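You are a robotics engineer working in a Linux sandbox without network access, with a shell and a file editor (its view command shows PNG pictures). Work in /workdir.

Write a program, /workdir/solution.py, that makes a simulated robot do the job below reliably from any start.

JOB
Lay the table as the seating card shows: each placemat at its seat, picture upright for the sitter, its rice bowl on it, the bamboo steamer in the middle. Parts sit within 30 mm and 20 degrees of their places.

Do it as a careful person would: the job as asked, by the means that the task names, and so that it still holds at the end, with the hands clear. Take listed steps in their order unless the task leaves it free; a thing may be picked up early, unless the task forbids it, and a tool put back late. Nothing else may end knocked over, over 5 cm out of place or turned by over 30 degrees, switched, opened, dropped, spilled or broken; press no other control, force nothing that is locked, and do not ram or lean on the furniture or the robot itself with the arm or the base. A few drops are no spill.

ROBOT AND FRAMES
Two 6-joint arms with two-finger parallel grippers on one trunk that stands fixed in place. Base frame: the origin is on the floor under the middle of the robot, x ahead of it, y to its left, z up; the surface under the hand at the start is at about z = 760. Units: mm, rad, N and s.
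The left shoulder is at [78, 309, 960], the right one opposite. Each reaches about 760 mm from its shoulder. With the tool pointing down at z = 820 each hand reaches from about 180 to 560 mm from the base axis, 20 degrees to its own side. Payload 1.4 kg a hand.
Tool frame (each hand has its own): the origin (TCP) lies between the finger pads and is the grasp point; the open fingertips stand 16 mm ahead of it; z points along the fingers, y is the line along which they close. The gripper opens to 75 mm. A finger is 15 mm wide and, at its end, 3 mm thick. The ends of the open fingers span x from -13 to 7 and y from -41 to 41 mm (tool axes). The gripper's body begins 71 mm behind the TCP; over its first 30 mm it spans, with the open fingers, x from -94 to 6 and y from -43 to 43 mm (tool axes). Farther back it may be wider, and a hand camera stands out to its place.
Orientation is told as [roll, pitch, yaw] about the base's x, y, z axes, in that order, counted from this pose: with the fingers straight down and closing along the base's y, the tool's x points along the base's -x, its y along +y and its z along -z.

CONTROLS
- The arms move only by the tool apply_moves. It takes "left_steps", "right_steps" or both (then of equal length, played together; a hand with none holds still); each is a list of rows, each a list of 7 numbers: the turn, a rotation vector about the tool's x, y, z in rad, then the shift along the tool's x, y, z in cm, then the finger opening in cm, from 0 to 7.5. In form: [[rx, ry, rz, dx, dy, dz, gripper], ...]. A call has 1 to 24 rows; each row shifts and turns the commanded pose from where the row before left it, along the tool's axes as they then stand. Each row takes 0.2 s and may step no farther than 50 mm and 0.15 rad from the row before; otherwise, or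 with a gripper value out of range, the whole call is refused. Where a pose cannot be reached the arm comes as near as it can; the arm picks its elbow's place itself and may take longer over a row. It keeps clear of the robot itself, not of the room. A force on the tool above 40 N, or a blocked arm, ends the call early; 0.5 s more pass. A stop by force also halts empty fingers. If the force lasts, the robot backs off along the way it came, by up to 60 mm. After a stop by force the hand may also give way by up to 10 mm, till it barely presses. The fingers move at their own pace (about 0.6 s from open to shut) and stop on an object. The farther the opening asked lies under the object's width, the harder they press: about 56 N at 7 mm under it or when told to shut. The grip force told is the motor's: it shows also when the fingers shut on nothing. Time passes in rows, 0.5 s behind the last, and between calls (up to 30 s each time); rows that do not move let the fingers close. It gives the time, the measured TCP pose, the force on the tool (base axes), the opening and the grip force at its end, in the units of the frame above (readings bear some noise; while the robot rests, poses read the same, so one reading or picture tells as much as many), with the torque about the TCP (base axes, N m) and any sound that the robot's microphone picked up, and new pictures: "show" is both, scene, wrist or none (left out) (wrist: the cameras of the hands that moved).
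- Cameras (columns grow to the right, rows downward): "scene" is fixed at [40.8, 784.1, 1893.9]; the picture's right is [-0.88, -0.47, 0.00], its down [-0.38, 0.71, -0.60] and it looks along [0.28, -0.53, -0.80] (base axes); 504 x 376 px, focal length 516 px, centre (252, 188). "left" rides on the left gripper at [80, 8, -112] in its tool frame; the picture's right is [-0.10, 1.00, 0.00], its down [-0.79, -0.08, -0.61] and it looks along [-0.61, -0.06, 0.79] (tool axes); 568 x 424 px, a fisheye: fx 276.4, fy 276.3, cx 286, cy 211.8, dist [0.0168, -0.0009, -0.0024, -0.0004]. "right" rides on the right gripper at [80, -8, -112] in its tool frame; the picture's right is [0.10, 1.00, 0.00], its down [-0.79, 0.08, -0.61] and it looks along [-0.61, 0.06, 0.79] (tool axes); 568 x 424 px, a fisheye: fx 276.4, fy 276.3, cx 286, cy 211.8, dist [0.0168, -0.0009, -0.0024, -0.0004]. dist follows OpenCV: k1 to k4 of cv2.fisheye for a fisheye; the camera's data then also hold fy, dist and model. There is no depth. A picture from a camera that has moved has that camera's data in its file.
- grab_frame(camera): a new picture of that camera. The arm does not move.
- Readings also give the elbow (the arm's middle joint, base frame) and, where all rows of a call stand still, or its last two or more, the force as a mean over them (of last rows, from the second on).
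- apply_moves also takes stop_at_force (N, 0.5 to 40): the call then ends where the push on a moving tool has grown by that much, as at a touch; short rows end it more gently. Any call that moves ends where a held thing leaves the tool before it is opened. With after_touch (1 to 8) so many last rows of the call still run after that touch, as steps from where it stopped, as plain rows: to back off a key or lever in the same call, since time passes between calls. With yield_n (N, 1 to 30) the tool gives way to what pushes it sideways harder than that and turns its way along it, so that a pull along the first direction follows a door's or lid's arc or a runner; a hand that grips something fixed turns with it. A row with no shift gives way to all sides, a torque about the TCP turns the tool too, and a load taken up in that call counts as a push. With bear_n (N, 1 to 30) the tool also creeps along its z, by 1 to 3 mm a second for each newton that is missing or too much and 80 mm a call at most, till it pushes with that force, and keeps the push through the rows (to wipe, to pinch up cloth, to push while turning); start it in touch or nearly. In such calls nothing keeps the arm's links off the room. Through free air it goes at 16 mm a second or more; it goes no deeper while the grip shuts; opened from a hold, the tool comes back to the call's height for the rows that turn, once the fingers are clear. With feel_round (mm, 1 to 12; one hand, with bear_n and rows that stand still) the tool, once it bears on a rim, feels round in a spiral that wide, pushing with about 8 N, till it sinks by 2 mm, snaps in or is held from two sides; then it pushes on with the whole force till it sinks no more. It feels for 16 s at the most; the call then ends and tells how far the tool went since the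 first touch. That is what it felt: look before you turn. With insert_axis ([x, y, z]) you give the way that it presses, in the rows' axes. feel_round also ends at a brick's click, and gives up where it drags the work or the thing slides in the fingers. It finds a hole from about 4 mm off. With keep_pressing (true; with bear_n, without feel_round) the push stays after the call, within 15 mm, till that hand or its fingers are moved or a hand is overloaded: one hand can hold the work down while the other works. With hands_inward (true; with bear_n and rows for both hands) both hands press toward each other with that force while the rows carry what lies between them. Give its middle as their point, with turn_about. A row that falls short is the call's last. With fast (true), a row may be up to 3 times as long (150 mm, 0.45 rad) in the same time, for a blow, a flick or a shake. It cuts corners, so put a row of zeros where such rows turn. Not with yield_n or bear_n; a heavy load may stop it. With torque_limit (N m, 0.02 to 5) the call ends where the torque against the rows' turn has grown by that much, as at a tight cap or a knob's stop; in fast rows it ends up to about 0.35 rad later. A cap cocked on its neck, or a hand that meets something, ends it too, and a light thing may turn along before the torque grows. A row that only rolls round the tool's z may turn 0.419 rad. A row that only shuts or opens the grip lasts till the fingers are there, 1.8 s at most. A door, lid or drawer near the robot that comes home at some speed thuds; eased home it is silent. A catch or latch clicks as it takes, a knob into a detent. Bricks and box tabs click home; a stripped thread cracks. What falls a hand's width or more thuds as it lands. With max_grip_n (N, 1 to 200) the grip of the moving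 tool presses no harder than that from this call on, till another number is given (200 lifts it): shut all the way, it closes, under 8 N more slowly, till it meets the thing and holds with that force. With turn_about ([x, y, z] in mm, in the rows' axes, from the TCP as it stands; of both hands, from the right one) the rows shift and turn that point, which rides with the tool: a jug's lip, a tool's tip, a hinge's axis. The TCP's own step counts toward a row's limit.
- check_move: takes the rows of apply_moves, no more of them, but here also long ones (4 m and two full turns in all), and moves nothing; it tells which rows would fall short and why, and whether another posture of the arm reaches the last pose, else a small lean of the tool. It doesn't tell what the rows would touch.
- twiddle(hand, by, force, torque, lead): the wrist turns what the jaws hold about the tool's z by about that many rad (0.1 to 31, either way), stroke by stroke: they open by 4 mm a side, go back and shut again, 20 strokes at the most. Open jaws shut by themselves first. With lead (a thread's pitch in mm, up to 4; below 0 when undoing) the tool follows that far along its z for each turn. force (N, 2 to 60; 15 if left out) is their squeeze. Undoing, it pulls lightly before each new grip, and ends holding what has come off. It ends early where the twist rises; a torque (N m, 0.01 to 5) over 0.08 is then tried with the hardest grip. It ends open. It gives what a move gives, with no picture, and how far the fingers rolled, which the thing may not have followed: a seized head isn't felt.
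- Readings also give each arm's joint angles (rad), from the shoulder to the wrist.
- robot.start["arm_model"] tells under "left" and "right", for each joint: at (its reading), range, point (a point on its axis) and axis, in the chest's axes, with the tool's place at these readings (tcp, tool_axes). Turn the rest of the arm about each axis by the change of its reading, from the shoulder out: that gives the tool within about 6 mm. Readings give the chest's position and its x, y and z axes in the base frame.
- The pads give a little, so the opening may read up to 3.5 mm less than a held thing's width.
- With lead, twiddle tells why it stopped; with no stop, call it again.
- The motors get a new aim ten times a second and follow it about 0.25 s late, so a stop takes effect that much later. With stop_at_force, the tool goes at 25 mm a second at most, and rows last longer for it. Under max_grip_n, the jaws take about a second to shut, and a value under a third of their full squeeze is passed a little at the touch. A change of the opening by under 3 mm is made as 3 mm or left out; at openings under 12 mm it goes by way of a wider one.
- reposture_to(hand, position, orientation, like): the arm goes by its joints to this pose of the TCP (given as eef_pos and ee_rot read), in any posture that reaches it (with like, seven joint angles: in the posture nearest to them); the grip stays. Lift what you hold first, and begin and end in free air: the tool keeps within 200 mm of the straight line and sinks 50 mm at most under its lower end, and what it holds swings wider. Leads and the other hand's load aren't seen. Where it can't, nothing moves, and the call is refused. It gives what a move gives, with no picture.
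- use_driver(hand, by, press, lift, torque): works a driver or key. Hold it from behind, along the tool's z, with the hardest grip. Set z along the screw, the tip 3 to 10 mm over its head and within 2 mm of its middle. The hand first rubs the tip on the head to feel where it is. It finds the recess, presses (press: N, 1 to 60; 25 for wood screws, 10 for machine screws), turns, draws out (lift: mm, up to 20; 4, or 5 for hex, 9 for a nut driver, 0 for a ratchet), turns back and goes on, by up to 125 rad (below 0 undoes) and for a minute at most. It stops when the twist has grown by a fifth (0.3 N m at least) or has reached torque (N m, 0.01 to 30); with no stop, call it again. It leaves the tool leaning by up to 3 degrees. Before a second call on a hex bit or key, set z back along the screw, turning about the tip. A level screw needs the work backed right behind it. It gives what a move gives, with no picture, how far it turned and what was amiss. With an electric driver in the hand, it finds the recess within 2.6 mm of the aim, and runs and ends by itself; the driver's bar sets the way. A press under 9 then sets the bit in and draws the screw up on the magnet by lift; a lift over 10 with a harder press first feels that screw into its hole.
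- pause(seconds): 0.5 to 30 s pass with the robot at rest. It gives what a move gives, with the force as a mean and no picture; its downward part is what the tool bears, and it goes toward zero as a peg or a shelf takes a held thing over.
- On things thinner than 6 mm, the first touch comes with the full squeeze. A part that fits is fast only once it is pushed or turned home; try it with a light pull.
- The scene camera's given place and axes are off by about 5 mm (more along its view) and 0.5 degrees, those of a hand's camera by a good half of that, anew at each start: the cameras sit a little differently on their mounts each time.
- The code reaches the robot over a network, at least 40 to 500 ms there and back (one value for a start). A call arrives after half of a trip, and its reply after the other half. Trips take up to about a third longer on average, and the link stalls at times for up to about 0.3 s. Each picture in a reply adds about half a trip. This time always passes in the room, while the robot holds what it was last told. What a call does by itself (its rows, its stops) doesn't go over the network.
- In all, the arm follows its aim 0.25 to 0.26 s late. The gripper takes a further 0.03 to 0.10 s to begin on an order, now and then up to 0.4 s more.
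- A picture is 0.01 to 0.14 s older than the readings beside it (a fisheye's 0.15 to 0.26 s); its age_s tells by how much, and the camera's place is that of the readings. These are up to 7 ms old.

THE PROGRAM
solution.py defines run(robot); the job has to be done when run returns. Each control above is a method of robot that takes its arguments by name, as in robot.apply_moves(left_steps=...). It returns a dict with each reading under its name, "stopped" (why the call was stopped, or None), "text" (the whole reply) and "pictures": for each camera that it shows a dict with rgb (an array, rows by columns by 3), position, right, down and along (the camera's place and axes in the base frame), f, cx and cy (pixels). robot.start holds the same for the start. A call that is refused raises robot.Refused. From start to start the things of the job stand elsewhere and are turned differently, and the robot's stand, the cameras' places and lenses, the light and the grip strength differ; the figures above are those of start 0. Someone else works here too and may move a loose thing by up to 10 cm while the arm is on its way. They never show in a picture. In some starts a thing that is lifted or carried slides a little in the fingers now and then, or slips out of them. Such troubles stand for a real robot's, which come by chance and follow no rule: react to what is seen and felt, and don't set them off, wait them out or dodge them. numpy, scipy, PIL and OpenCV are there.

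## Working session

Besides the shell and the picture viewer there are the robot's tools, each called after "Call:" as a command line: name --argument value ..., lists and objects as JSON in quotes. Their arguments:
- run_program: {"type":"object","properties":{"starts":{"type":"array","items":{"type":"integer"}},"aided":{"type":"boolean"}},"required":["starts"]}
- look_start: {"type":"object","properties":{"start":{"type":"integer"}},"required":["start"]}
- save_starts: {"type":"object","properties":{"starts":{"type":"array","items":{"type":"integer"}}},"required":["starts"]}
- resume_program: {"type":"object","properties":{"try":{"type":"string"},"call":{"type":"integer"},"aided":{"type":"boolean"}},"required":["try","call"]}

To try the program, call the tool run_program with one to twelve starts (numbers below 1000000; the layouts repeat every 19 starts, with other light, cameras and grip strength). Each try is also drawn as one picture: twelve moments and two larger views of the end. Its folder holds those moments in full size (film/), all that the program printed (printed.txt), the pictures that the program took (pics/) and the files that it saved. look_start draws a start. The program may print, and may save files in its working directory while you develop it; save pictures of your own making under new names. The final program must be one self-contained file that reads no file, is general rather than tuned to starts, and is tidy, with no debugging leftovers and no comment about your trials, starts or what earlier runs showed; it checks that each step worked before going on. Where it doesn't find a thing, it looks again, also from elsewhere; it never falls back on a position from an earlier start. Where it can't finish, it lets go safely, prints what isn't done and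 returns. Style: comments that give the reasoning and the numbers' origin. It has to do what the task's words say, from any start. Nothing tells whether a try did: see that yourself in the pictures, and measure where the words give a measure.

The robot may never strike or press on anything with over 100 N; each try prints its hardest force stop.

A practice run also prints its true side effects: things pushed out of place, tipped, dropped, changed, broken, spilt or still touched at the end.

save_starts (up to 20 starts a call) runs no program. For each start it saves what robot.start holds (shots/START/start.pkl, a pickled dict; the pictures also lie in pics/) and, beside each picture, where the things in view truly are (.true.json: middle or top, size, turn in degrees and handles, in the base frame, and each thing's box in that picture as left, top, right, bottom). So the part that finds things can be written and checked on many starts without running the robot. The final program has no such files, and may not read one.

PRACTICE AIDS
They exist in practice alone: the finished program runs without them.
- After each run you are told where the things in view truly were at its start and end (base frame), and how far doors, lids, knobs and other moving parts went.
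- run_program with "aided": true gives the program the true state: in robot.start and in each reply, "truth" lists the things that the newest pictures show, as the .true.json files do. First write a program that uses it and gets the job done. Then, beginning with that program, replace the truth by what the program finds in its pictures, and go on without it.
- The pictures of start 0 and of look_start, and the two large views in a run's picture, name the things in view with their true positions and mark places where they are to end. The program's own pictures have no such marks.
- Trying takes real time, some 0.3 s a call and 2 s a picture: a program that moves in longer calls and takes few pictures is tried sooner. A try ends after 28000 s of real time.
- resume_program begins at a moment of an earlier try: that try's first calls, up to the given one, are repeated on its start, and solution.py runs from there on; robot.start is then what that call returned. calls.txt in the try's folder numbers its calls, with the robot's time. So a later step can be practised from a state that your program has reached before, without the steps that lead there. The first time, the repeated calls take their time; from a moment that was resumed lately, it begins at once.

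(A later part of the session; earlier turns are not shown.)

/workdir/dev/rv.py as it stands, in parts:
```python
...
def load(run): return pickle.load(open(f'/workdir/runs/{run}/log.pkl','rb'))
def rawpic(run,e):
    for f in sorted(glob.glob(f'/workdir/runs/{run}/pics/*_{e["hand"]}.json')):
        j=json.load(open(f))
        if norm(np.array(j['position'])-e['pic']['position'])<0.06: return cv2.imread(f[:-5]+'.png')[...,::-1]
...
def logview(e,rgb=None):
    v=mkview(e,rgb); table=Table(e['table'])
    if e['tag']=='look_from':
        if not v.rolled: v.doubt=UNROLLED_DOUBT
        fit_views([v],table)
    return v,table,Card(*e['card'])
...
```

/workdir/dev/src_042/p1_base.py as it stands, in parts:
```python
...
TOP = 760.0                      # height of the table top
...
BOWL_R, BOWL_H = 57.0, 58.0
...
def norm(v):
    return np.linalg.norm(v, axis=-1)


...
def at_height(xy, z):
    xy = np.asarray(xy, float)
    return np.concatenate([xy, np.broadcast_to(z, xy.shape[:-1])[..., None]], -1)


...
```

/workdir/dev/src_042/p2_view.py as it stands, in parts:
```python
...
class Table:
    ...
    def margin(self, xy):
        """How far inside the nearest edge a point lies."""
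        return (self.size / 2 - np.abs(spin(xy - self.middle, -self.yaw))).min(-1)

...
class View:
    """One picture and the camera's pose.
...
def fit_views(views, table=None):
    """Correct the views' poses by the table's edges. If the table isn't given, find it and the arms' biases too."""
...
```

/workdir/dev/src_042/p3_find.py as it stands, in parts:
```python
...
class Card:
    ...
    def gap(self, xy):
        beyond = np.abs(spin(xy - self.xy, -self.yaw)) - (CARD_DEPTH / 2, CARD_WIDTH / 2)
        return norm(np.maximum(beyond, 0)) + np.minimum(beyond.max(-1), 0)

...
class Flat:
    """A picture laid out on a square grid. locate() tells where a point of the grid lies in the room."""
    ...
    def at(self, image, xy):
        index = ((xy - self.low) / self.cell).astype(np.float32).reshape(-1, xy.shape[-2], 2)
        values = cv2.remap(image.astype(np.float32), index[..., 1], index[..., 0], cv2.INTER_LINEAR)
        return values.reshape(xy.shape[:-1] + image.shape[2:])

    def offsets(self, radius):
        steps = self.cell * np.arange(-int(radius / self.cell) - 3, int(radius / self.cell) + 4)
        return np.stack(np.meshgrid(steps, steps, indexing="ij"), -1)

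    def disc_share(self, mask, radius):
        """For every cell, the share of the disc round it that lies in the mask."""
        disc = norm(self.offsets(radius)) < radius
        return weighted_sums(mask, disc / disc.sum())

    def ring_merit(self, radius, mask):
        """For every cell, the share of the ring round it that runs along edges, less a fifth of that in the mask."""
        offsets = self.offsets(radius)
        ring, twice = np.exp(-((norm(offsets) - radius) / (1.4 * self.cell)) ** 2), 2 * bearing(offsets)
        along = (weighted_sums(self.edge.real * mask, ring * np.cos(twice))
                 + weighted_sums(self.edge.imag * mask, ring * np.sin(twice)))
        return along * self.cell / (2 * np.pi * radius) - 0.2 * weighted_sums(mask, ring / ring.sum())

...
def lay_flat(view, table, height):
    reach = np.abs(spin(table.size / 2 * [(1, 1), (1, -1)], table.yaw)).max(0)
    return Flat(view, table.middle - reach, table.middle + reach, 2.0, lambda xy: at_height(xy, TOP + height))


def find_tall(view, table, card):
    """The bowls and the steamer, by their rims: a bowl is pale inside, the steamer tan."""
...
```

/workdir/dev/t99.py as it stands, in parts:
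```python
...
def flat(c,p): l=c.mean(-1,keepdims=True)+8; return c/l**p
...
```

```bash
cd /workdir; cat dev/src/p6*.py; cat dev/mockall.sh; cat dev/logtail.py; cat dev/ed.py
```

```text
# ---------------------------------------------------------------- work with the fingertips

TILTS = np.arange(0.0, 0.66, 0.05)
FARTHEST = 645.0                 # from the shoulder's axis, at the greatest of these tilts


def raised(hand, pose, by):
    """The pose lifted, and drawn in as far as the arm needs it."""
    pos, rot = pose
    inward = at_height(unit(shoulder(hand) - pos[:2]), 0.0)
    trials = pos + by * UP + np.arange(0, 80, 4.0)[:, None] * inward
    return trials[reaches(hand, trials, rot).argmax()], rot


def touch_down(arm, pose, beyond):
    """From above, set the shut fingers on the surface that the pose names, and tell them to go so much beyond."""
    arm.aim, arm.opening = (arm.pos, arm.rot), 0.0
    arm.move(raised(arm.hand, pose, 16), 20)
    arm.move((pose[0] - beyond * UP, pose[1]), 3.5)       # under 20 mm a second the touch is soft


def drag(arm, path, tilt, rolls, level, force):
    """Slide the fingertips along a path, pressing on the mat that lies at this level.

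    They are told to push down, and forward against the mat's friction (0.6 as measured). The joints' own
    friction is worth 7 mm of depth more, and a lead that is set anew every few points by how far they trailed.
    """
    arm.grip(0)
    touch_down(arm, tip_pose(arm.hand, path[0], TOP + level * MAT_H, tilt, rolls[0]), 7)
    tip = arm.tip(tilt, rolls[0])
    arm.move(pressing(arm.hand, path[0], tip[2] - 7, tilt, rolls[0], -force * UP), 5)
    course = bearing(np.gradient(path, axis=0))
    pushes, lead = force * at_height(0.6 * towards(course), -1.0), 5 * towards(course[0])
    for first in range(1, len(path), 5):
        part = slice(first, first + 5)
        leads = np.array([spin(lead, angle - course[first - 1]) for angle in course[part]])
        arm.follow(*pressing(arm.hand, path[part] + leads, tip[2] - 7, tilt, rolls[part], pushes[part]), 20)
        tip = arm.tip(tilt, rolls[part][-1])
        DBG("  slide err", path[part][-1] - tip[:2], "lead", leads[-1], "z", round(tip[2]))
        lead = leads[-1] + 0.8 * (path[part][-1] - tip[:2])
        lead *= min(1, 25 / (norm(lead) + 1e-9))
    for _ in range(2):
        short = path[-1] - arm.tip(tilt, rolls[-1])[:2]
        if not 3 < norm(short) < 40:
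            break
        arm.shift(at_height(unit(short) * min(norm(short), 15), 0.0), 8)
    # Take the sideways pull out of the soft arm first, or it would flick the mat as it rises.
    arm.follow([arm.pos - 4 * UP, arm.pos + 10 * UP], [arm.rot] * 2, 8)
    arm.move(raised(arm.hand, arm.aim, 75), 30)


def skim(arm, mat, path, tilt, roll):
    """Feel whether a mat lies on another; if so, push it by its side, which leaves the lower one behind.

    In motion the arm holds its height to some 3 mm only. So the fingertips start too low and rise slowly:
    for a good part of the way they pass over the lower mat and still meet the upper.
    """
    arm.grip(0)
    heights = []
    for xy in (path[7], path[0]):
        if heights:
            arm.follow(*tip_pose(arm.hand, path[[7, 0]], TOP + 32, tilt, roll), 14)
        touch_down(arm, tip_pose(arm.hand, xy, TOP + (0 if heights else 2 * MAT_H), tilt, roll), 18)
        arm.shift(0 * UP, 1, rest=1)
        heights.append(arm.tip(tilt, roll)[2])
    top, table = heights
    layers = round((top - table) / MAT_H)
    mat.single = layers < 2
    DBG("  skim: thick %.1f" % (top - table))
    if not mat.single:
        underside = (top + table + (layers - 2) * MAT_H) / 2
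        z = table + 3
        for _ in range(8):
            arm.follow(*tip_pose(arm.hand, path[:1], z, tilt, roll), 4, rest=1)
            if arm.tip(tilt, roll)[2] > underside - 2:
                break
            z += 3
        for first, height in zip(range(1, len(path), 2), np.linspace(0, 4, len(path) // 2)):
            DBG("   h %.1f" % (arm.tip(tilt, roll)[2] - table))
            z += 0.5 * (underside + height - arm.tip(tilt, roll)[2])
            arm.follow(*tip_pose(arm.hand, path[first:first + 2], z, tilt, roll), 8)
    arm.move(raised(arm.hand, arm.aim, 85), 30)


def plan_skim(scene, mat):
    """A sweep from the bare table into a mat: (hand, path of the fingertips, tilt, roll) or None.

    It goes round a shoulder, as the joints that set the height then rest, and the fingers' straight back leads.
    """
    options = []
    for hand, sense, length in product(SIDE, (1, -1), (100, 65)):
        out = mat.xy - shoulder(hand)
        along = np.arange(-MAT_R - 28, length - MAT_R, 7.5)
        path = shoulder(hand) + norm(out) * towards(bearing(out) + sense * along / norm(out))
        way = mat.xy + np.linspace(0, length, 10)[:, None] * unit(mat.xy - path[3])
        able = reaches(hand, *tip_pose(hand, path, TOP + 8, TILTS[5:, None], 1.2 * sense)).all(1)
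        tilt = TILTS[5 + able.argmax()]
        hard, soft = scene.room(way, MAT_R, scene.tall()), scene.room(way[:7], MAT_R, scene.in_the_way(mat))
        if (able.any() and scene.room(path[0], 18, scene.all("mat")) > 0 and hard[1:].min() > min(hard[0], 10)
                and soft.min() > -8 and scene.headroom(*tip_pose(hand, path, TOP, tilt, 1.2 * sense), 0).min() > 10):
            cost = 0.3 * norm(way[-1] - (mat.seat.xy if mat.seat else scene.middle)) + 100 * tilt - length
            options.append((cost + mat.luck(), hand, path, tilt, 1.2 * sense))
    return min(options, key=lambda option: option[0])[1:] if options else None


def plan_slide(scene, path, twist=0.0):
    """How the fingertips can slide along a path while they turn by twist: (cost, hand, tilt, rolls) or None."""
    options = []
    some = np.unique(np.r_[0:len(path):3, len(path) - 1])
    # The command runs ahead of the fingertips, and the soft hand may tip forward, which lowers its camera.
    course = at_height(unit(np.gradient(path, axis=0)), 0.0)[some]
    tipping = turn(0.2 * np.cross(UP, course))
    for hand in SIDE:
        out = path - shoulder(hand)
        if norm(out).max() > FARTHEST:
            continue
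        rolls = bearing(out) - np.linspace(0, twist, len(path))
        rolls = rolls - (rolls.max() + rolls.min()) / 2 + np.linspace(-1.5, 1.5, 7)[:, None]
        able = reaches(hand, *tip_pose(hand, path[some], TOP + 8, TILTS[:, None, None], rolls[:, some])).all(-1)
        # If the fingers' end lies level, there is no telling which of its corners bears.
        level = np.exp(-(np.sin(TILTS)[:, None] * np.cos(rolls[:, 0]) / 0.12) ** 2)
        cost = np.where(able, 40 * TILTS[:, None] + 20 * level, np.inf)
        for i in np.flatnonzero(able.any(0)):
            tilt = TILTS[cost[:, i].argmin()]
            pos, rot = tip_pose(hand, path[some], TOP, tilt, rolls[i, some])
            gap = min(scene.headroom(pos + 22 * course, rot, 0).min(), scene.headroom(pos, tipping @ rot, 0).min() + 10)
            if gap > 10:
                options.append((cost[:, i].min() + norm(out).mean() / 50 - min(gap, 35), hand, tilt, rolls[i]))
    return min(options, key=lambda option: option[0]) if options else None


def follow_mat(path, presses, twists, gain, slip):
    """Where the fingertips must go for a mat to follow a path, and how far the mat turns on the way.

    A mat can't be twisted on the spot. But pressed near its rim (presses: from its middle) and dragged,
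    it swings round behind the fingers, the more so if these turn the same way (twists: rad a mm).
    The rates are as measured, to be taken times gain; the fingers slip ahead by a share of their way.
    """
    fingers, turns = [path[0] + presses], [np.zeros(len(presses))]
    for step, middle in zip(np.diff(path, axis=0), path[1:]):
        weight = np.minimum(norm(presses) / 76, 1.1) ** 3
        hold = 0.1 + 0.33 * weight
        sideways = dot(spin(unit(presses), QUARTER), step)
        swing = gain * (0.0054 * weight * sideways + hold * twists * norm(step)) / (1 + hold)
        swept = spin(presses, QUARTER) * swing[:, None]
        presses = presses * np.cos(swing)[:, None] + swept + slip * (step + swept)
        fingers.append(middle + presses)
        turns.append(turns[-1] + swing)
    return np.stack(fingers, 1), np.stack(turns, 1)


def plan_drag(scene, mat, path, askew):
    """The drag that takes a mat farthest along a path and turns it most nearly by askew.

    Gives (points of the path covered, turn, fingertip path, hand, tilt, rolls) or None.
    """
    rho, angle, twists = (grid.ravel() for grid in np.meshgrid(
        [0, 15, 35, 52, 64, 75], np.arange(0, 6.28, np.pi / 12), np.linspace(-0.014, 0.014, 15)))
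    keep = ((rho > 0) | (angle == 0)) & (rho <= max(75 - 11 * mat.fails, 52))      # it may have missed the rim
    presses, twists = (rho[:, None] * towards(angle))[keep], twists[keep]
    way = path[:48]
    along = np.r_[0, np.cumsum(norm(np.diff(path, axis=0)))]
    fingers, turns = follow_mat(way, presses, twists, 1.0, 0.025)
    worst_fingers, worst_turns = follow_mat(way, presses, twists, 1.3, 0.07)
    doubt = np.abs(worst_turns - turns)
    doubt += 0.12 * (norm(presses)[:, None] / 76) ** 2 * np.minimum(along[:len(way)] / 60, 1)
    # As it turns about the fingers, an error in the turn is one in its place: keep that off the card.
    nudge = np.maximum.accumulate(np.maximum(1.5 * doubt * norm(presses)[:, None] - scene.card.gap(way) + MAT_R, 0), 1)
    far = np.min([np.maximum.accumulate(norm(fingers - shoulder(hand)), 1) for hand in SIDE], 0)
    left, spare = np.maximum(np.abs(askew - turns) - 0.04, 0), along[-1] - along[:len(way)]
    cost = (0.3 * spare + (spare > 1) * np.maximum(110 - along[:len(way)] / 2, 40)
            + 300 * np.maximum(left - spare / 300, 0) + 60 * left + 120 * doubt + (3 + scene.card_strayed() / 5) * nudge
            + 1500 * np.abs(twists)[:, None] + 0.1 * np.maximum(far - 480, 0))
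    cuts = np.unique(np.r_[len(way) - 1, np.arange(6, len(way) - 4, 5)])
    possible = ((far < FARTHEST) & (np.maximum.accumulate(norm(worst_fingers - way), 1) < 82)
                & (np.abs(twists[:, None] * along[:len(way)]) < 2.4))
    cost = np.where(possible, cost, np.inf)[:, cuts]
    best = None
    for flat in cost.ravel().argsort()[:250]:
        i, cut = flat // len(cuts), cuts[flat % len(cuts)]
        if not cost.flat[flat] < (best[0] + 15 if best else np.inf):
            break
        how = plan_slide(scene, fingers[i, :cut + 1], twists[i] * along[cut])
        if how and (not best or cost.flat[flat] + how[0] < best[0]):
            best = (cost.flat[flat] + how[0], cut + 1, turns[i, cut], fingers[i, :cut + 1], *how[1:])
    return best and best[1:]


def peeling_strokes(mat, choosy):
    """Strokes that may pull a mat off those below: (cost, path of the fingertips, of its middle, its turn).

    A lower mat comes along if it bears much of the push, so the fingers press near the rim where the mat overhangs,
    and keep off the lower ones. There they must pull at a slant not to slip off; the mat then tips and swings round
    like a trailer. They creep outward by a twentieth of their way. A side must have the share choosy of the
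    widest overhang.
    """
    def apart(xy):
        return np.min([norm(xy - lower.xy) for lower in mat.below], 0)

    sides = np.arange(0, 2 * np.pi, np.pi / 12)
    inward = mat.xy + np.arange(MAT_R, 0, -1.0)[:, None, None] * towards(sides)
    bridged = np.min([segment_distance(inward, one.xy, other.xy) for one, other in product(mat.below, repeat=2)], 0)
    free, unborne = ((np.cumsum(distance < MAT_R, 0) == 0).sum(0) for distance in (apart(inward), bridged))
    overhangs = np.minimum(free, 2.5 * (unborne - 6))       # where it bridges two lower mats, these bear it too
    for side, overhang in zip(sides, overhangs):
        press = MAT_R - np.clip(0.4 * overhang, 7, 17)
        borne = (MAT_R - press) / max(apart(mat.xy + press * towards(side)) - press, 1)      # by the law of the lever
        for slant in (-1.0, -0.55, 0.0, 0.55, 1.0):
            if overhang < np.clip(choosy * overhangs.max(), SLIVER - 2, 45) or abs(slant) < (press - 68.5) / 11.5:
                continue
            fingers = mat.xy + press * towards(side) + np.arange(0, 300, 10.0)[:, None] * towards(side + slant)
            middles, lever, turned = [mat.xy], press, 0.0
            for finger in fingers[1:]:
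                turned += np.interp(press, (62, 75), (0.25, 1.0)) * np.sin(slant - turned) * 10 / lever
                lever += 0.5
                middles.append(finger - lever * towards(side + turned))
                if len(middles) > 4 and (lever > MAT_R or apart(middles[-1]) > 2 * MAT_R + 18):
                    break
            fingers = fingers[:len(middles)]
            if apart(fingers).min() > min(apart(fingers[0]), MAT_R + 25) - 2:
                yield 400 * borne - 4 * min(overhang, 40), fingers + mat.bite * towards(side), np.array(middles), turned


CARD_SPREAD = 180.0              # the card's weight rests on the corners of its foot, this far from its middle


def pushed(card, spot, push):
    """The card after a push: it both yields and turns, in the ratio that the spread of its footing sets."""
    lever = spot - card.xy
    shift = (CARD_SPREAD ** 2 * push + lever * (lever @ push)) / (CARD_SPREAD ** 2 + lever @ lever)
    return Card(card.xy + shift, card.yaw + spin(lever, QUARTER) @ shift / CARD_SPREAD ** 2)


def plan_card_push(scene, seat, slack):
    """A push on the card by its corner nearest to the seat: (hand, three poses, the card after it) or None.

    The card may end 50 mm from where it stood and the mat 30 mm from its seat: use a like share of both.
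    The fingers go farther by slack, which earlier pushes have shown to get lost.
    """
    card = scene.card
    end = np.sign((seat.xy - card.xy) @ card.left)
    spot = card.foot + 9 * card.back + end * CARD_WIDTH / 2 * card.left
    before, beside = (card.foot - seat.xy) @ card.back, end * (seat.xy - spot) @ card.left
    if beside > max(30, 2 * before):
        # The seat lies beside the card: the straight back of the fingers pushes on the board's edge.
        inward, touch = card.yaw - end * QUARTER, spot + 25 * card.back + 10 * end * card.left
    else:
        inward = card.yaw
        touch = spot = spot - 22 * end * card.left
    trials = []
    for angle in inward + np.linspace(-0.4, 0.4, 5):
        for length in range(4, 100, 2):
            after = pushed(card, spot, length * towards(angle))
            gap, strayed = after.gap(seat.xy) - MAT_R, norm(after.xy - scene.card_home)
            if strayed < 40:
                risk = (max(3 - gap, 0) / 24) ** 4 + (strayed / 42) ** 4
                trials.append((risk, gap, length, angle, norm(after.xy - card.xy)))
    if not trials or min(trials)[1] < card.gap(seat.xy) - MAT_R + 4:
        return None
    _, _, length, angle, shift = min(trials)
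    length *= 1 if shift < 20 else 0.7       # most of a long way, then look again
    path = np.array([touch - 30 * towards(inward), touch, touch + (length + slack) * towards(angle)])
    hand = nearer_hand(spot)
    for tilt in np.arange(0.7, 1.15, 0.1):
        poses = tip_pose(hand, path, TOP + 25, tilt, -end * QUARTER)
        if reaches(hand, *poses).all() and scene.headroom(*poses, 0, card=False).min() > 8:
            return hand, list(zip(*poses)), pushed(card, spot, length * towards(angle))
    return None


def push_card(arm, start, touch, end):
    arm.grip(0)
    arm.aim = arm.pos, arm.rot
    arm.move(start, 12)
    arm.shift(start[0] - arm.pos, 8, rest=1)
    offset = arm.aim[0] - arm.pos
    arm.follow([touch[0] + offset, end[0] + offset], [touch[1], end[1]], 4, rest=1)
    DBG("  card push short by", end[0] - arm.pos)
    arm.shift(np.clip(end[0] - arm.pos, -15, 15), 4, rest=1)
    DBG("  card push short by", end[0] - arm.pos)
    arm.move((start[0] + offset, start[1]), 15)
    arm.move(raised(arm.hand, start, 70), 25)


# ---------------------------------------------------------------- carrying by the rim

# Distance of the grasp from the middle, its height, the flare of the wall, and the opening.
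RIM = {"bowl": (52.0, 48.0, 0.30, 48.0), "steamer": (84.0, 44.0, 0.0, 30.0)}
# As measured, how far from its aim it comes to stand: towards the fingers' front, and away from the hand.
CREEP = {"bowl": (6.0, 7.5), "steamer": (11.5, 1.0)}
SWINGS = np.linspace(-1.9, 1.9, 21)


def rim_pose(hand, kind, xy, rise, side, swing, extra):
    """The fingers astride the rim, which lies on this side of the tool; extra lean gains reach."""
    reach, height, flare, _ = RIM[kind]
    yaw = bearing(xy - shoulder(hand)) + swing
    inward = side * towards(yaw + QUARTER)
    pos = at_height(xy - inward * (reach + height * np.asarray(extra))[..., None], TOP + height + rise)
    return pos, about(2, yaw) @ DOWN @ about(0, -side * (flare + extra))


def plan_carry(scene, thing, path, rise):
    """The best arm and grasp for carrying a thing along a path: (hand, side, swings, extra leans) or None."""
    options = []
    share = np.linspace(0, 1, len(path))
    pairs = np.stack(np.indices((len(SWINGS),) * 2), -1).reshape(-1, 2)
    between = pairs[:, :1] + share * (pairs[:, 1:] - pairs[:, :1])
    rises = np.r_[0, np.full(len(path) - 2, rise), 0][:, None]
    for hand in SIDE:
        for side in (1, -1):
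            extra = np.full((len(path), len(SWINGS)), np.nan)
            for lean in np.arange(0.3 if thing.kind == "bowl" else 0.15, -0.01, -0.05):
                pose = rim_pose(hand, thing.kind, path[:, None], rise + 15, side, SWINGS, np.full(extra.shape, lean))
                extra[reaches(hand, *pose)] = lean
            pose = rim_pose(hand, thing.kind, path[:, None], rises, side, SWINGS, np.nan_to_num(extra))
            gap = scene.headroom(*pose, RIM[thing.kind][3], [thing])
            stretch = np.maximum(LEAST_BEND + 0.25 - posture_of(hand, *pose)[..., 2], 0)
            merit = np.where(np.isnan(extra) | (gap < 8), -1e4, np.minimum(gap, 35) - 100 * (extra + stretch))
            if len(thing.buns):
                inner_finger = (pose[0][0, :, :2] - thing.xy) * 0.8
                merit[0] += np.minimum(norm(inner_finger[:, None] - thing.buns).min(1) - 30, 0)
            steps = np.arange(len(path))
            on_way = np.minimum(merit[steps, np.floor(between).astype(int)], merit[steps, np.ceil(between).astype(int)])
            total = (on_way.min(1) + on_way[:, 0] + on_way[:, -1] - 0.5 * np.abs(pairs[:, 0] - pairs[:, 1])
                     - 2 * np.abs(SWINGS[pairs]).max(1))
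            best = total.argmax()
            if on_way[best].min() > -1e3:
                leans = np.maximum(extra[steps, np.floor(between[best]).astype(int)],
                                   extra[steps, np.ceil(between[best]).astype(int)])
                swings = np.interp(between[best], np.arange(len(SWINGS)), SWINGS)
                options.append((total[best] + thing.luck(), hand, side, swings, leans))
    return max(options, key=lambda option: option[0])[1:] if options else None


def clear_of_rim(hand, pose):
    """A grasp drawn back along the fingers, and lifted."""
    pos, rot = pose
    return raised(hand, (pos - 30 * rot[:, 2], rot), 45)


def carry(arm, thing, path, rise, floors, side, swings, leans):
    """Take a thing by its rim and carry it low, so that a slip does no harm."""
    kind, opening = thing.kind, RIM[thing.kind][3]
    creep = spin(np.multiply(CREEP[kind], (1, side)), bearing(path[-1] - shoulder(arm.hand)) + swings[-1])
    path = path - np.linspace(0, creep, len(path))
    grasp = rim_pose(arm.hand, kind, path[0], floors[0], side, swings[0], leans[0])
    arm.aim, arm.opening = (arm.pos, arm.rot), opening
    above = grasp[0] - 38 * grasp[1][:, 2]
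    arm.follow([above], [grasp[1]], 12, rest=1)
    arm.shift(above - arm.pos, 10)
    arm.shift(38 * grasp[1][:, 2], 5)
    if arm.pos[2] - grasp[0][2] > 4 and norm(path[0] - shoulder(arm.hand)) > 450:
        arm.shift(np.clip(grasp[0] - arm.pos, -15, 15), 4)       # far out, the joints' friction holds it up
    if arm.pos[2] - grasp[0][2] > 8:
        raise Hindered(f"the fingers met something above the {kind}'s rim")
    arm.grip(0, max_grip_n=4)                       # too little to dent a bun
    DBG("  grasp", arm.pos - grasp[0], "width", arm.width)
    if not 1.2 < arm.width < 22:
        arm.grip(opening, max_grip_n=200)
        raise Hindered(f"the fingers missed the {kind}'s rim")
    arm.grip(0, max_grip_n=200)
    arm.holding = True
    offset = arm.aim[0] - arm.pos
    pos, rot = rim_pose(arm.hand, kind, path, rise, side, swings, leans + 0.06)     # the load bends it back
    arm.move((pos[0] + offset, rot[0]), 6)
    sag = max(pos[0, 2] - arm.pos[2], 0) * UP
    arm.follow(pos + offset + sag, rot, 22, rest=1)
    DBG("  carried", arm.pos - pos[-1], "sag", sag[2], "width", arm.width)
    goal = rim_pose(arm.hand, kind, path[-1], floors[1], side, swings[-1], leans[-1])
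    drift = at_height((arm.aim[0] - arm.pos)[:2], 0.0)
    arm.move((goal[0] + drift + sag + 8 * UP, rot[-1]), 6)
    arm.move((goal[0] + drift - 2 * UP, rot[-1]), 3)
    DBG("  set", arm.pos - goal[0], "width", arm.width)
    let_go(arm, opening)


def let_go(arm, opening):
    arm.holding = False
    arm.grip(opening * 0.8)
    arm.move((arm.aim[0] - 35 * arm.rot[:, 2], arm.aim[1]), 9)
    arm.move(raised(arm.hand, arm.aim, 45), 25)


cd /workdir/dev; (OMP_NUM_THREADS=1 timeout 550 python3 mock.py 0 1 2 3 4 5 6 7 8 9 > /tmp/m1.txt 2>&1 & OMP_NUM_THREADS=1 timeout 550 python3 mock.py 10 11 12 13 14 15 16 17 18 > /tmp/m2.txt 2>&1; wait); cat /tmp/m1.txt /tmp/m2.txt


import pickle, time, traceback
np.set_printoptions(precision=0, suppress=True, linewidth=250)
LOG = []; OUT = open('dbg.txt', 'w')
def DBG(*a): print(*a, file=OUT, flush=True)
NAMES = {(-245, 0): 'cat', (-11, 497): 'rabbit', (-11, -497): 'dog', (142, 277): 'pink', (142, -277): 'brown'}
YAWS = dict(cat=-87, rabbit=-177, dog=3, pink=93, brown=93)
class Spy:
    def __init__(s, robot): s.r = robot; s.start = robot.start; s.Refused = robot.Refused; s.truth = None; s.t = 0; s.n = 0; s.known = {}; s.fix()
    def fix(s):
        if len(s.start.get('pictures', {})) < 3: s.start = s.r.apply_moves(left_steps=[[0] * 6 + [7.5]], right_steps=[[0] * 6 + [7.5]], show='both')
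    def apply_moves(s, **k):
        r = s.r.apply_moves(**k); s.t = r['time']; s.n += 1; return r
    def grab_frame(s, camera):
        r = s.r.grab_frame(camera=camera); s.truth = r.get('truth'); s.last = r; s.n += 1; return r
def seat_name(sc, seat):
    l = spin(seat.xy - sc.table.middle, -sc.table.yaw); return NAMES[min(NAMES, key=lambda k: norm(np.array(k) - l))]
def name(sc, t):
    if t is None: return 'card'
    return (seat_name(sc, t.seat) if t.seat else t.kind) + f"{t.xy}".replace('.', '') + (f"a{np.degrees(t.askew):.0f}" if t.askew is not None else '') + (f"/{len(t.below)}" if t.below else '')
_picture = Observer.picture
def picture(self, hand, pose):
    v = _picture(self, hand, pose); a = self.arms[hand]
    p = dict(self.robot.last['pictures'][hand]); p['rgb'] = cv2.imencode('.jpg', p['rgb'], [cv2.IMWRITE_JPEG_QUALITY, 60])[1]
    LOG.append(dict(tag=traceback.extract_stack()[-2].name, hand=hand, pic=p, truth=self.robot.truth, pos=a.pos, rot=a.rot, bias=a.bias, t=self.robot.t, call=self.robot.n,
                    table=self.scene and self.scene.table.values, card=self.scene and (self.scene.card.xy, self.scene.card.yaw), seats=self.scene and [(s.xy, s.picture, s.tint) for s in self.scene.seats] if len(LOG) < 12 else None))
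    return v
Observer.picture = picture
_look = Observer.look_from
def look_from(self, hand, pose):
    sc = self.scene; before = {t: (t.xy, t.askew) for t in sc.things}
    _look(self, hand, pose)
    out = ['-' + name(sc, t) for t in before if t not in sc.things] + ['+' + name(sc, t) for t in sc.things if t not in before]
    out += [name(sc, t) + f"d{t.xy - before[t][0]}".replace('.', '') for t in sc.things if t in before and (norm(t.xy - before[t][0]) > 8 or (t.askew is None) != (before[t][1] is None))]
    err = []
    for x in self.robot.truth or []:
        kind = x['name'].split()[-1].replace('placemat', 'mat')
        if kind not in SIZES: continue
        xy = np.array(x['centre'][:2]); c = sc.all(kind)
        named = [t for t in c if t.seat and seat_name(sc, t.seat) == x['name'].split()[0]]
        t = min(named or [t for t in c if not t.seat] or [None], key=lambda t: t and norm(t.xy - xy))
        da = 0 if t is None or t.askew is None else np.degrees(wrap(np.radians(YAWS[x['name'].split()[0]] - 3.3 - x['yaw']) + sc.table.yaw - t.askew))
        if t is None or norm(t.xy - xy) > 13 + t.doubt or abs(da) > 5 or x['tilt'] > 8: err.append(f"{x['name'][:6]}{xy}z{x['centre'][2]:.0f}t{x['tilt']:.0f} map {t and name(sc, t)} da{da:.0f}")
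    DBG(f"  look#{len(LOG) - 1} {hand[0]}", *out, *(['ERR'] + err if err else []))
Observer.look_from = look_from
_perform = Job.perform
def perform(self, step):
    sc = self.scene
    if not hasattr(self, 'n'): self.n = 0; DBG('MAP', *[name(sc, t) for t in sc.things], 'bias', *[np.r_[a.bias[:3], np.degrees(a.bias[3:])] for a in self.eyes.arms.values()])
    DBG(f"STEP {self.n} c{self.eyes.robot.n} t{self.eyes.robot.t:.0f}", step.label, step.hand[0], name(sc, step.thing), "to", step.end if step.thing else (step.end.xy, np.degrees(step.end.yaw)), f"turn {np.degrees(step.turned):.0f}" if step.turned else '', getattr(step, "info", ""))
    self.n += 1
    _perform(self, step)
Job.perform = perform
_init = Job.__init__
def init(self, robot):
    global JOB; JOB = self; _init(self, Spy(robot))
Job.__init__ = init
_run = run
def run(robot):
    try: _run(robot)
    except Exception:
        DBG(traceback.format_exc()); print(traceback.format_exc()[-600:])
    pickle.dump(LOG, open('log.pkl', 'wb'))
    sc = JOB.scene
    if sc:
        DBG('END', *[name(sc, t) for t in sc.things])
        DBG('GOALS', {seat_name(sc, s): s.xy.round().tolist() for s in sc.seats}, 'middle', sc.middle, 'table', sc.table.middle, np.degrees(sc.table.yaw), 'card', sc.card_home, sc.card.xy)
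        print('steps', getattr(JOB, 'n', 0), 'time', round(JOB.eyes.robot.t), 'looks', len(LOG), 'cpu', round(time.process_time()))
def sub(f,a,b,n=1):
    p='/workdir/dev/src/'+f if not f.startswith('/') else f
    import glob
    p=glob.glob(p+'*')[0]; s=open(p).read()
    assert s.count(a)==n,(f,s.count(a),a)
    open(p,'w').write(s.replace(a,b))
```

```bash
cd /workdir/dev; cat > replay.py <<'E'
from rv import *
CAMAX={'left':np.array([[-0.10,1.00,0.00],[-0.79,-0.08,-0.61],[-0.61,-0.06,0.79]]),'right':np.array([[0.10,1.00,0.00],[-0.79,0.08,-0.61],[-0.61,0.06,0.79]])}
CAMP={'left':np.array([80,8,-112.]),'right':np.array([80,-8,-112.])}
def pic(f):
    j=json.load(open(f[:-4]+'.json')); j['rgb']=cv2.imread(f)[...,::-1]; return j
def arm_of(j,hand,bias):
    B=np.array([j['right'],j['down'],j['along']]); u,_,vt=np.linalg.svd(B.T@CAMAX[hand]); rot=u@vt
    return NS(hand=hand,rot=rot,pos=np.array(j['position'])-rot@CAMP[hand],bias=bias)
def files(run): return [f for f in sorted(glob.glob(f'/workdir/runs/{run}/pics/*.png'),key=lambda f:(int(f.split('/')[-1].split('_')[0]),f)) ]
def hand_of(f): return f.split('_')[-1][:-4]
def survey(run):
    F=files(run); sc=[f for f in F if 'scene' in f][0]; W=[f for f in F if 'scene' not in f]
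    views=[View(pic(sc))]+[View(pic(f),arm_of(pic(f),hand_of(f),np.zeros(6))) for f in W[:6]]
    table=fit_views(views); bias={v.hand:v.bias for v in views[1:]}
    return table,bias,views[1:],W
if __name__=='__main__':
    table,bias,views,W=survey(sys.argv[1]); print(table.values,bias)
    for f,v in zip(W,views): print(f[-14:],[(t.kind,t.xy.round(),round(t.doubt)) for t in find_tall(v,table,None)])
    v=views[1]; flat=lay_flat(v,table,BOWL_H)
    pale = flat.rgb.max(-1) - flat.rgb.min(-1) < 0.25 * flat.rgb.max(-1)
    inside=flat.disc_share(flat.seen,BOWL_R-4)+1e-3; m=flat.ring_merit(BOWL_R,flat.seen); near=norm(flat.xy-(270,-301))<25
    i=np.unravel_index((m*near).argmax(),m.shape); print(flat.xy[i],m[i],inside[i],(flat.disc_share(pale&flat.seen,BOWL_R-4)/inside)[i])
E
python3 replay.py 043_start105
```

```text
[ 517.63  -17.33    0.06  699.99 1240.52] {'left': array([ 1.05, -0.09,  1.19,  0.02, -0.02,  0.  ]), 'right': array([-1.55, -0.15, -0.19,  0.03, -0.01, -0.01])}
s/000_left.png [('bowl', array([265., 175.]), 3)]
/000_right.png [('bowl', array([495., 301.]), 14), ('bowl', array([ 259., -515.]), 11)]
s/003_left.png [('bowl', array([492., 299.]), 3)]
s/006_left.png [('steamer', array([ 511., -358.]), 13)]
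/009_right.png [('steamer', array([ 509., -364.]), 4)]
/012_right.png [('bowl', array([494., 298.]), 10)]
[ 266.65 -302.63] 0.4872584 0.79937613 0.7403157
```

```bash
cd /workdir/dev; cat > /tmp/t.py <<'E'
import sys; sys.path.insert(0,'/workdir/dev')
from replay import *
table,bias,views,W=survey('043_start105')
t=[]
for f in [W[1]]+[f for f in W if f.split('/')[-1] in ('030_right.png','048_right.png','032_right.png')]:
    j=pic(f); v=View(j,arm_of(j,'right',bias['right'])); fit_views([v],table)
    flat=Flat(v,(170,-400),(370,-200),2.0,lambda xy:at_height(xy,TOP+BOWL_H))
    pale = flat.rgb.max(-1) - flat.rgb.min(-1) < 0.25 * flat.rgb.max(-1)
    a=cv2.resize(flat.rgb.astype(np.uint8)[...,::-1],(300,300),interpolation=0); b=cv2.resize(np.dstack([pale*255,flat.seen*255,pale*255]).astype(np.uint8),(300,300),interpolation=0)
    t.append(np.vstack([a,b])); print(f[-14:],flat.rgb[50,50],flat.rgb[60,50],flat.rgb[70,50],flat.rgb[50,30],flat.rgb[50,70], flat.seen[norm(flat.xy-(270,-301))<53].mean())
cv2.imwrite('/tmp/v.png',np.hstack(t))
E
python3 /tmp/t.py
```

```text
/000_right.png [254.48 246.84 221.53] [255. 234. 204.] [232.16 205.28 173.38] [223.2 195.2 165.2] [255.   242.47 214.47] 0.8283242258652095
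/030_right.png [0. 0. 0.] [254.95 236.95 206.95] [239.31 212.99 181.31] [0. 0. 0.] [255.   244.18 216.18] 0.4599271402550091
/032_right.png [0. 0. 0.] [0. 0. 0.] [229.13 203.97 174.13] [0. 0. 0.] [0. 0. 0.] 0.17349726775956284
/048_right.png [255.   235.16 201.27] [254.03 226.19 193.19] [242.91 214.89 182.92] [205.5  178.63 150.63] [254.51 246.47 215.47] 0.8169398907103825
```

View /tmp/v.png

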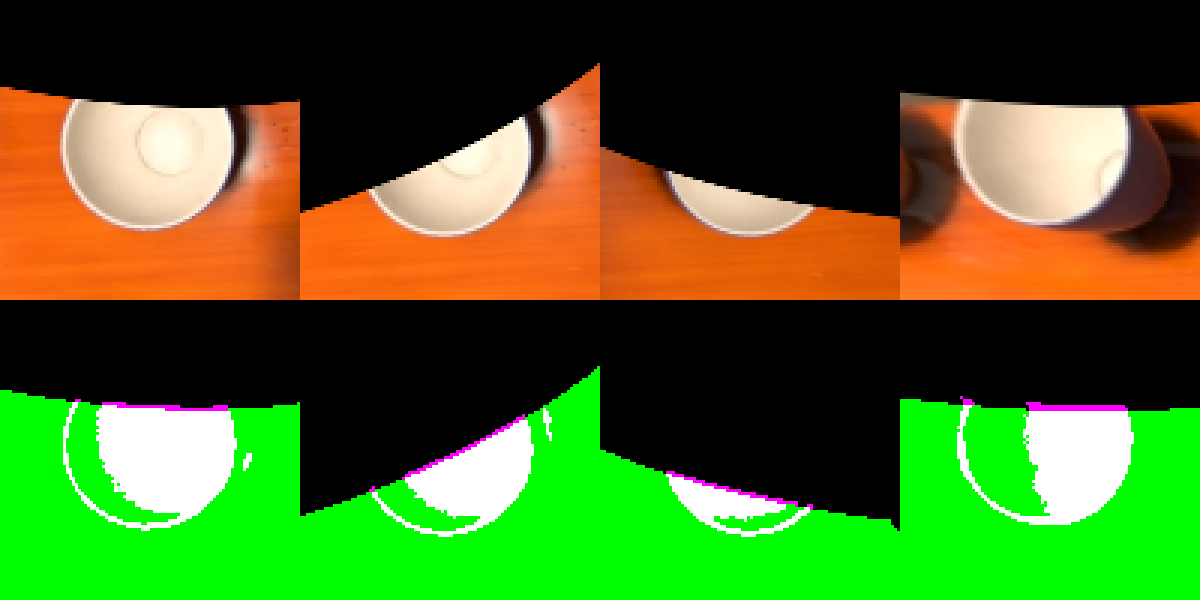

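```bash
cd /workdir/dev; nproc; ls ../runs/*/log.pkl | wc -l; cat > t_pale.py <<'E'
from rv import *
from multiprocessing import Pool
def one(run):
    L=load(run); out=[]
    for k,e in enumerate(L):
        if e['table'] is None or not e['truth'] or k%3: continue
        rgb=rawpic(run,e)
        if rgb is None: continue
        v,table,card=logview(e,rgb)
        flat=lay_flat(v,table,BOWL_H); mx=flat.rgb.max(-1); sat=(mx-flat.rgb.min(-1))/(mx+1e-3)
        inside=flat.disc_share(flat.seen,BOWL_R-4)+1e-3; merit=flat.ring_merit(BOWL_R,flat.seen)
        merit*=(flat.disc_share((sat<0.45)&flat.seen,BOWL_R-4)/inside>0.93)&(inside>0.4)&(table.margin(flat.xy)>25)&(card.gap(flat.xy)>BOWL_R-15)
        T=[(x['name'],np.array(x['centre'][:2])) for x in e['truth']]
        while merit.max()>0.2:
            i=np.unravel_index(merit.argmax(),merit.shape); c=merit.max(); xy=flat.xy[i]; merit[norm(flat.xy-xy)<2*BOWL_R-15]=0
            w=flat.seen&(norm(flat.xy-xy)<BOWL_R-4); w2=flat.seen&(norm(flat.xy-xy)<BOWL_R-10); g=flat.rgb[...,1][w2]
            true=any('bowl' in n and norm(p-xy)<32 for n,p in T); near=min(T,key=lambda t:norm(t[1]-xy))
            chroma=flat.rgb[w2]/(flat.rgb[w2].sum(-1,keepdims=True)+1)
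            out.append(dict(run=run,k=k,true=true,near=near[0],d=norm(near[1]-xy),c=c,sat=np.percentile(sat[w],[10,50,93]),uneven=(g>1.6*np.median(g)).mean(),inside=inside[i],chroma=chroma.std(0),far=norm(at_height(xy,TOP)-v.eye),
                crop=cv2.resize(flat.at(flat.rgb,xy+flat.offsets(70)).astype(np.uint8),(64,64))))
    return out
if __name__=='__main__':
    runs=[f.split('/')[-2] for f in sorted(glob.glob('/workdir/runs/*/log.pkl')) if f.split('/')[-2][:3] in ('034','037','038','041')]
    with Pool(2) as p: R=sum(p.map(one,runs,1),[])
    pickle.dump(R,open('/tmp/pale.pkl','wb')); print(len(runs),len(R))
E
OMP_NUM_THREADS=1 timeout 570 python3 t_pale.py
```

```text
2
67
48 2277
```

```bash
cd /workdir/dev; cat > /tmp/t.py <<'E'
import pickle,numpy as np,cv2
R=pickle.load(open('/tmp/pale.pkl','rb'))
R=[r for r in R if not(r['c']<0.3 and r['uneven']>0.1)]
T=[r for r in R if r['true']]; F=[r for r in R if not r['true']]
print(len(T),len(F))
for th in (.2,.22,.25,.28,.3,.33,.36,.4,.45): print(th,sum(r['sat'][2]<th for r in T),sum(r['sat'][2]<th for r in F))
for run in sorted({r['run'] for r in T}):
    s=[r['sat'][2] for r in T if r['run']==run]; print(run[4:],np.round(np.percentile(s,[10,50,90]),2),end=' | ')
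print()
F.sort(key=lambda r:r['sat'][2]); T.sort(key=lambda r:-r['sat'][2])
def sheet(S):
    t=[]
    for r in S:
        im=cv2.resize(r['crop'][...,::-1].copy(),(100,100)); cv2.putText(im,'%.2f c%.2f'%(r['sat'][2],r['c']),(1,11),0,.4,(255,255,0),1); cv2.putText(im,'%.3f'%r['chroma'].max(),(1,96),0,.4,(255,255,0),1); t.append(im)
    while len(t)%16: t.append(t[0]*0)
    return np.vstack([np.hstack(t[i:i+16]) for i in range(0,len(t),16)])
cv2.imwrite('/tmp/v.png',np.vstack([sheet(F[:80]),np.zeros((20,1600,3),np.uint8),sheet(T[:48])]))
E
python3 /tmp/t.py
```

```text
2093 121
0.2 2039 54
0.22 2073 54
0.25 2093 54
0.28 2093 56
0.3 2093 62
0.33 2093 70
0.36 2093 82
0.4 2093 93
0.45 2093 121
start21 [0.06 0.09 0.15] | start23 [0.05 0.07 0.11] | start25 [0.07 0.08 0.13] | start27 [0.09 0.13 0.16] | start28 [0.16 0.18 0.23] | start29 [0.05 0.07 0.12] | start30 [0.06 0.08 0.12] | start32 [0.08 0.1  0.15] | start33 [0.05 0.09 0.12] | start34 [0.05 0.09 0.12] | start36 [0.1  0.15 0.17] | start37 [0.03 0.06 0.09] | start38 [0.05 0.06 0.1 ] | start39 [0.03 0.08 0.12] | start40 [0.06 0.09 0.13] | start41 [0.02 0.07 0.1 ] | start42 [0.03 0.05 0.07] | start43 [0.04 0.05 0.11] | start46 [0.07 0.08 0.13] | start49 [0.04 0.07 0.1 ] | start50 [0.06 0.09 0.15] | start51 [0.02 0.06 0.08] | start56 [0.06 0.11 0.18] | start45 [0.06 0.07 0.09] | start57 [0.05 0.07 0.12] | start58 [0.14 0.17 0.22] | start59 [0.09 0.1  0.16] | start60 [0.05 0.07 0.1 ] | start61 [0.05 0.12 0.2 ] | start62 [0.1  0.12 0.18] | start63 [0.05 0.11 0.18] | start65 [0.09 0.15 0.2 ] | start66 [0.04 0.05 0.1 ] | start67 [0.06 0.11 0.14] | start68 [0.06 0.11 0.16] | start57 [0.05 0.11 0.16] | start62 [0.1  0.15 0.21] | start69 [0.07 0.11 0.17] | start70 [0.06 0.09 0.16] | start71 [0.03 0.06 0.08] | start72 [0.12 0.17 0.21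] | start73 [0.05 0.08 0.15] | start74 [0.06 0.08 0.18] | start75 [0.11 0.13 0.18] | start76 [0.05 0.07 0.12] | start77 [0.05 0.06 0.11] | start80 [0.03 0.06 0.12] | 
```

View /tmp/v.png

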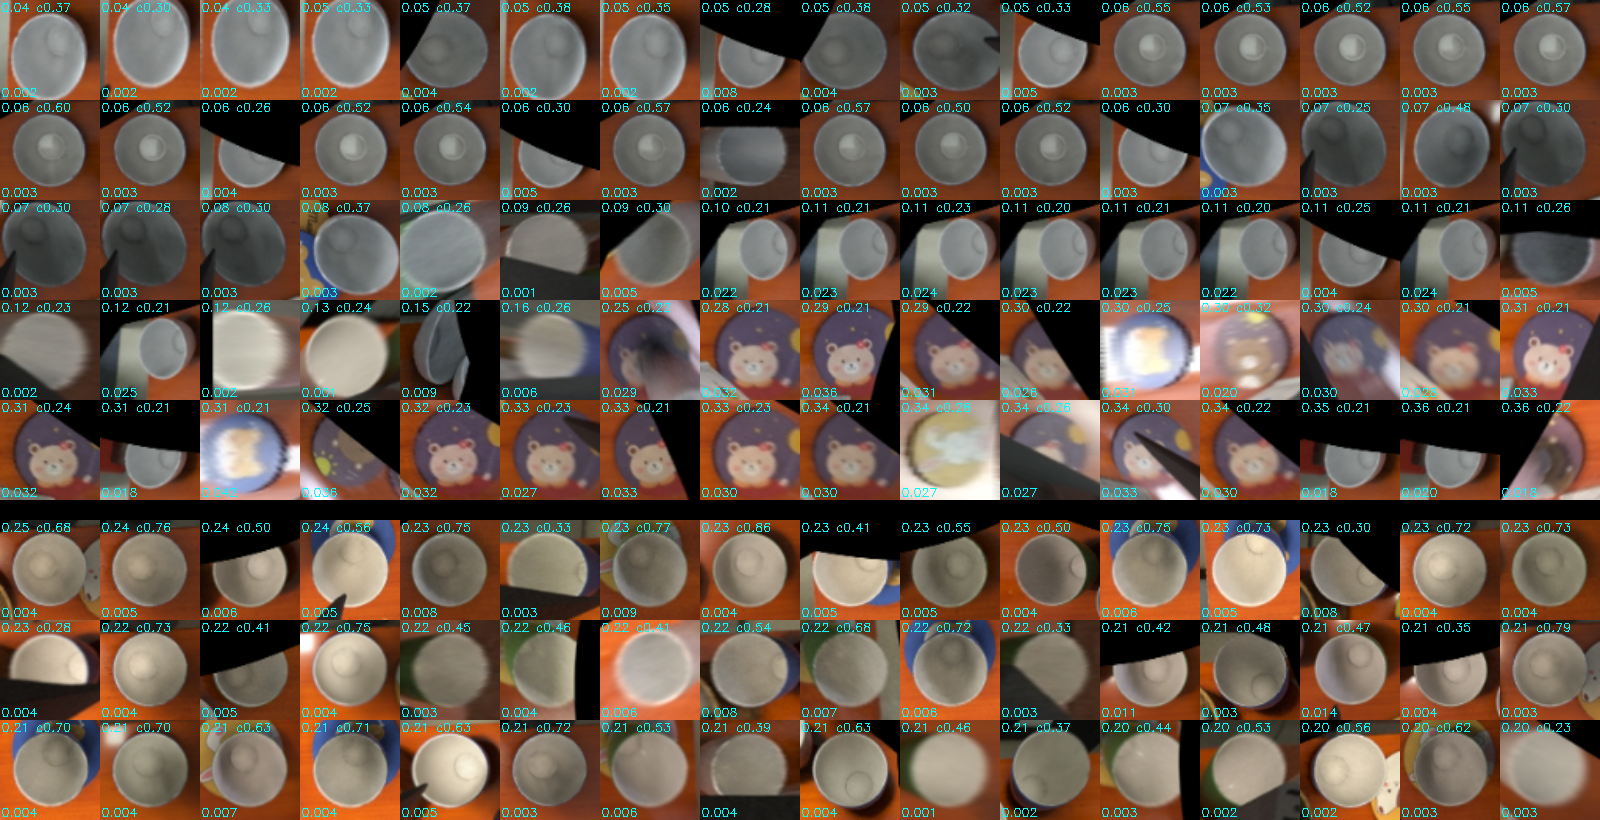

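```bash
cd /workdir/dev; cat > /tmp/t.py <<'E'
import pickle,numpy as np,cv2
R=pickle.load(open('/tmp/pale.pkl','rb'))
T=[r for r in R if r['true']]; F=[r for r in R if not r['true']]
print(len(T),len(F),np.percentile([r['chroma'].max() for r in T],[50,90,99,99.5,99.9,100]))
old=lambda r:r['sat'][2]<.25 and not(r['c']<0.3 and r['uneven']>0.1)
print('old',sum(map(old,T)),sum(map(old,F)))
for s in (.33,.36,.4):
  for c in (.012,.014,.016,.018):
    new=lambda r:r['sat'][2]<s and r['chroma'].max()<c
    print(s,c,sum(map(new,T)),sum(map(new,F)),'new false',sum(new(r) and not old(r) for r in F))
new=lambda r:r['sat'][2]<.4 and r['chroma'].max()<.016
def sheet(S):
    t=[]
    for r in S:
        im=cv2.resize(r['crop'][...,::-1].copy(),(100,100)); cv2.putText(im,'%.2f c%.2f'%(r['sat'][2],r['c']),(1,11),0,.4,(255,255,0),1); cv2.putText(im,'%.3f u%.2f'%(r['chroma'].max(),r['uneven']),(1,96),0,.4,(255,255,0),1); t.append(im)
    while len(t)%16: t.append(t[0]*0)
    return np.vstack([np.hstack(t[i:i+16]) for i in range(0,len(t),16)])
F=[r for r in F if not old(r)]; F.sort(key=lambda r:r['chroma'].max()); T.sort(key=lambda r:-r['chroma'].max())
cv2.imwrite('/tmp/v.png',np.vstack([sheet(F[:32]),np.zeros((20,1600,3),np.uint8),sheet(T[:32])]))
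E
python3 /tmp/t.py
```

```text
2093 184 [0.00259561 0.00574303 0.01002631 0.0110032  0.01430035 0.01587731]
old 2093 54
0.33 0.012 2084 46 new false 0
0.33 0.014 2089 46 new false 0
0.33 0.016 2093 46 new false 0
0.33 0.018 2093 47 new false 1
0.36 0.012 2084 46 new false 0
0.36 0.014 2089 46 new false 0
0.36 0.016 2093 46 new false 0
0.36 0.018 2093 47 new false 1
0.4 0.012 2084 46 new false 0
0.4 0.014 2089 46 new false 0
0.4 0.016 2093 46 new false 0
0.4 0.018 2093 47 new false 1
```

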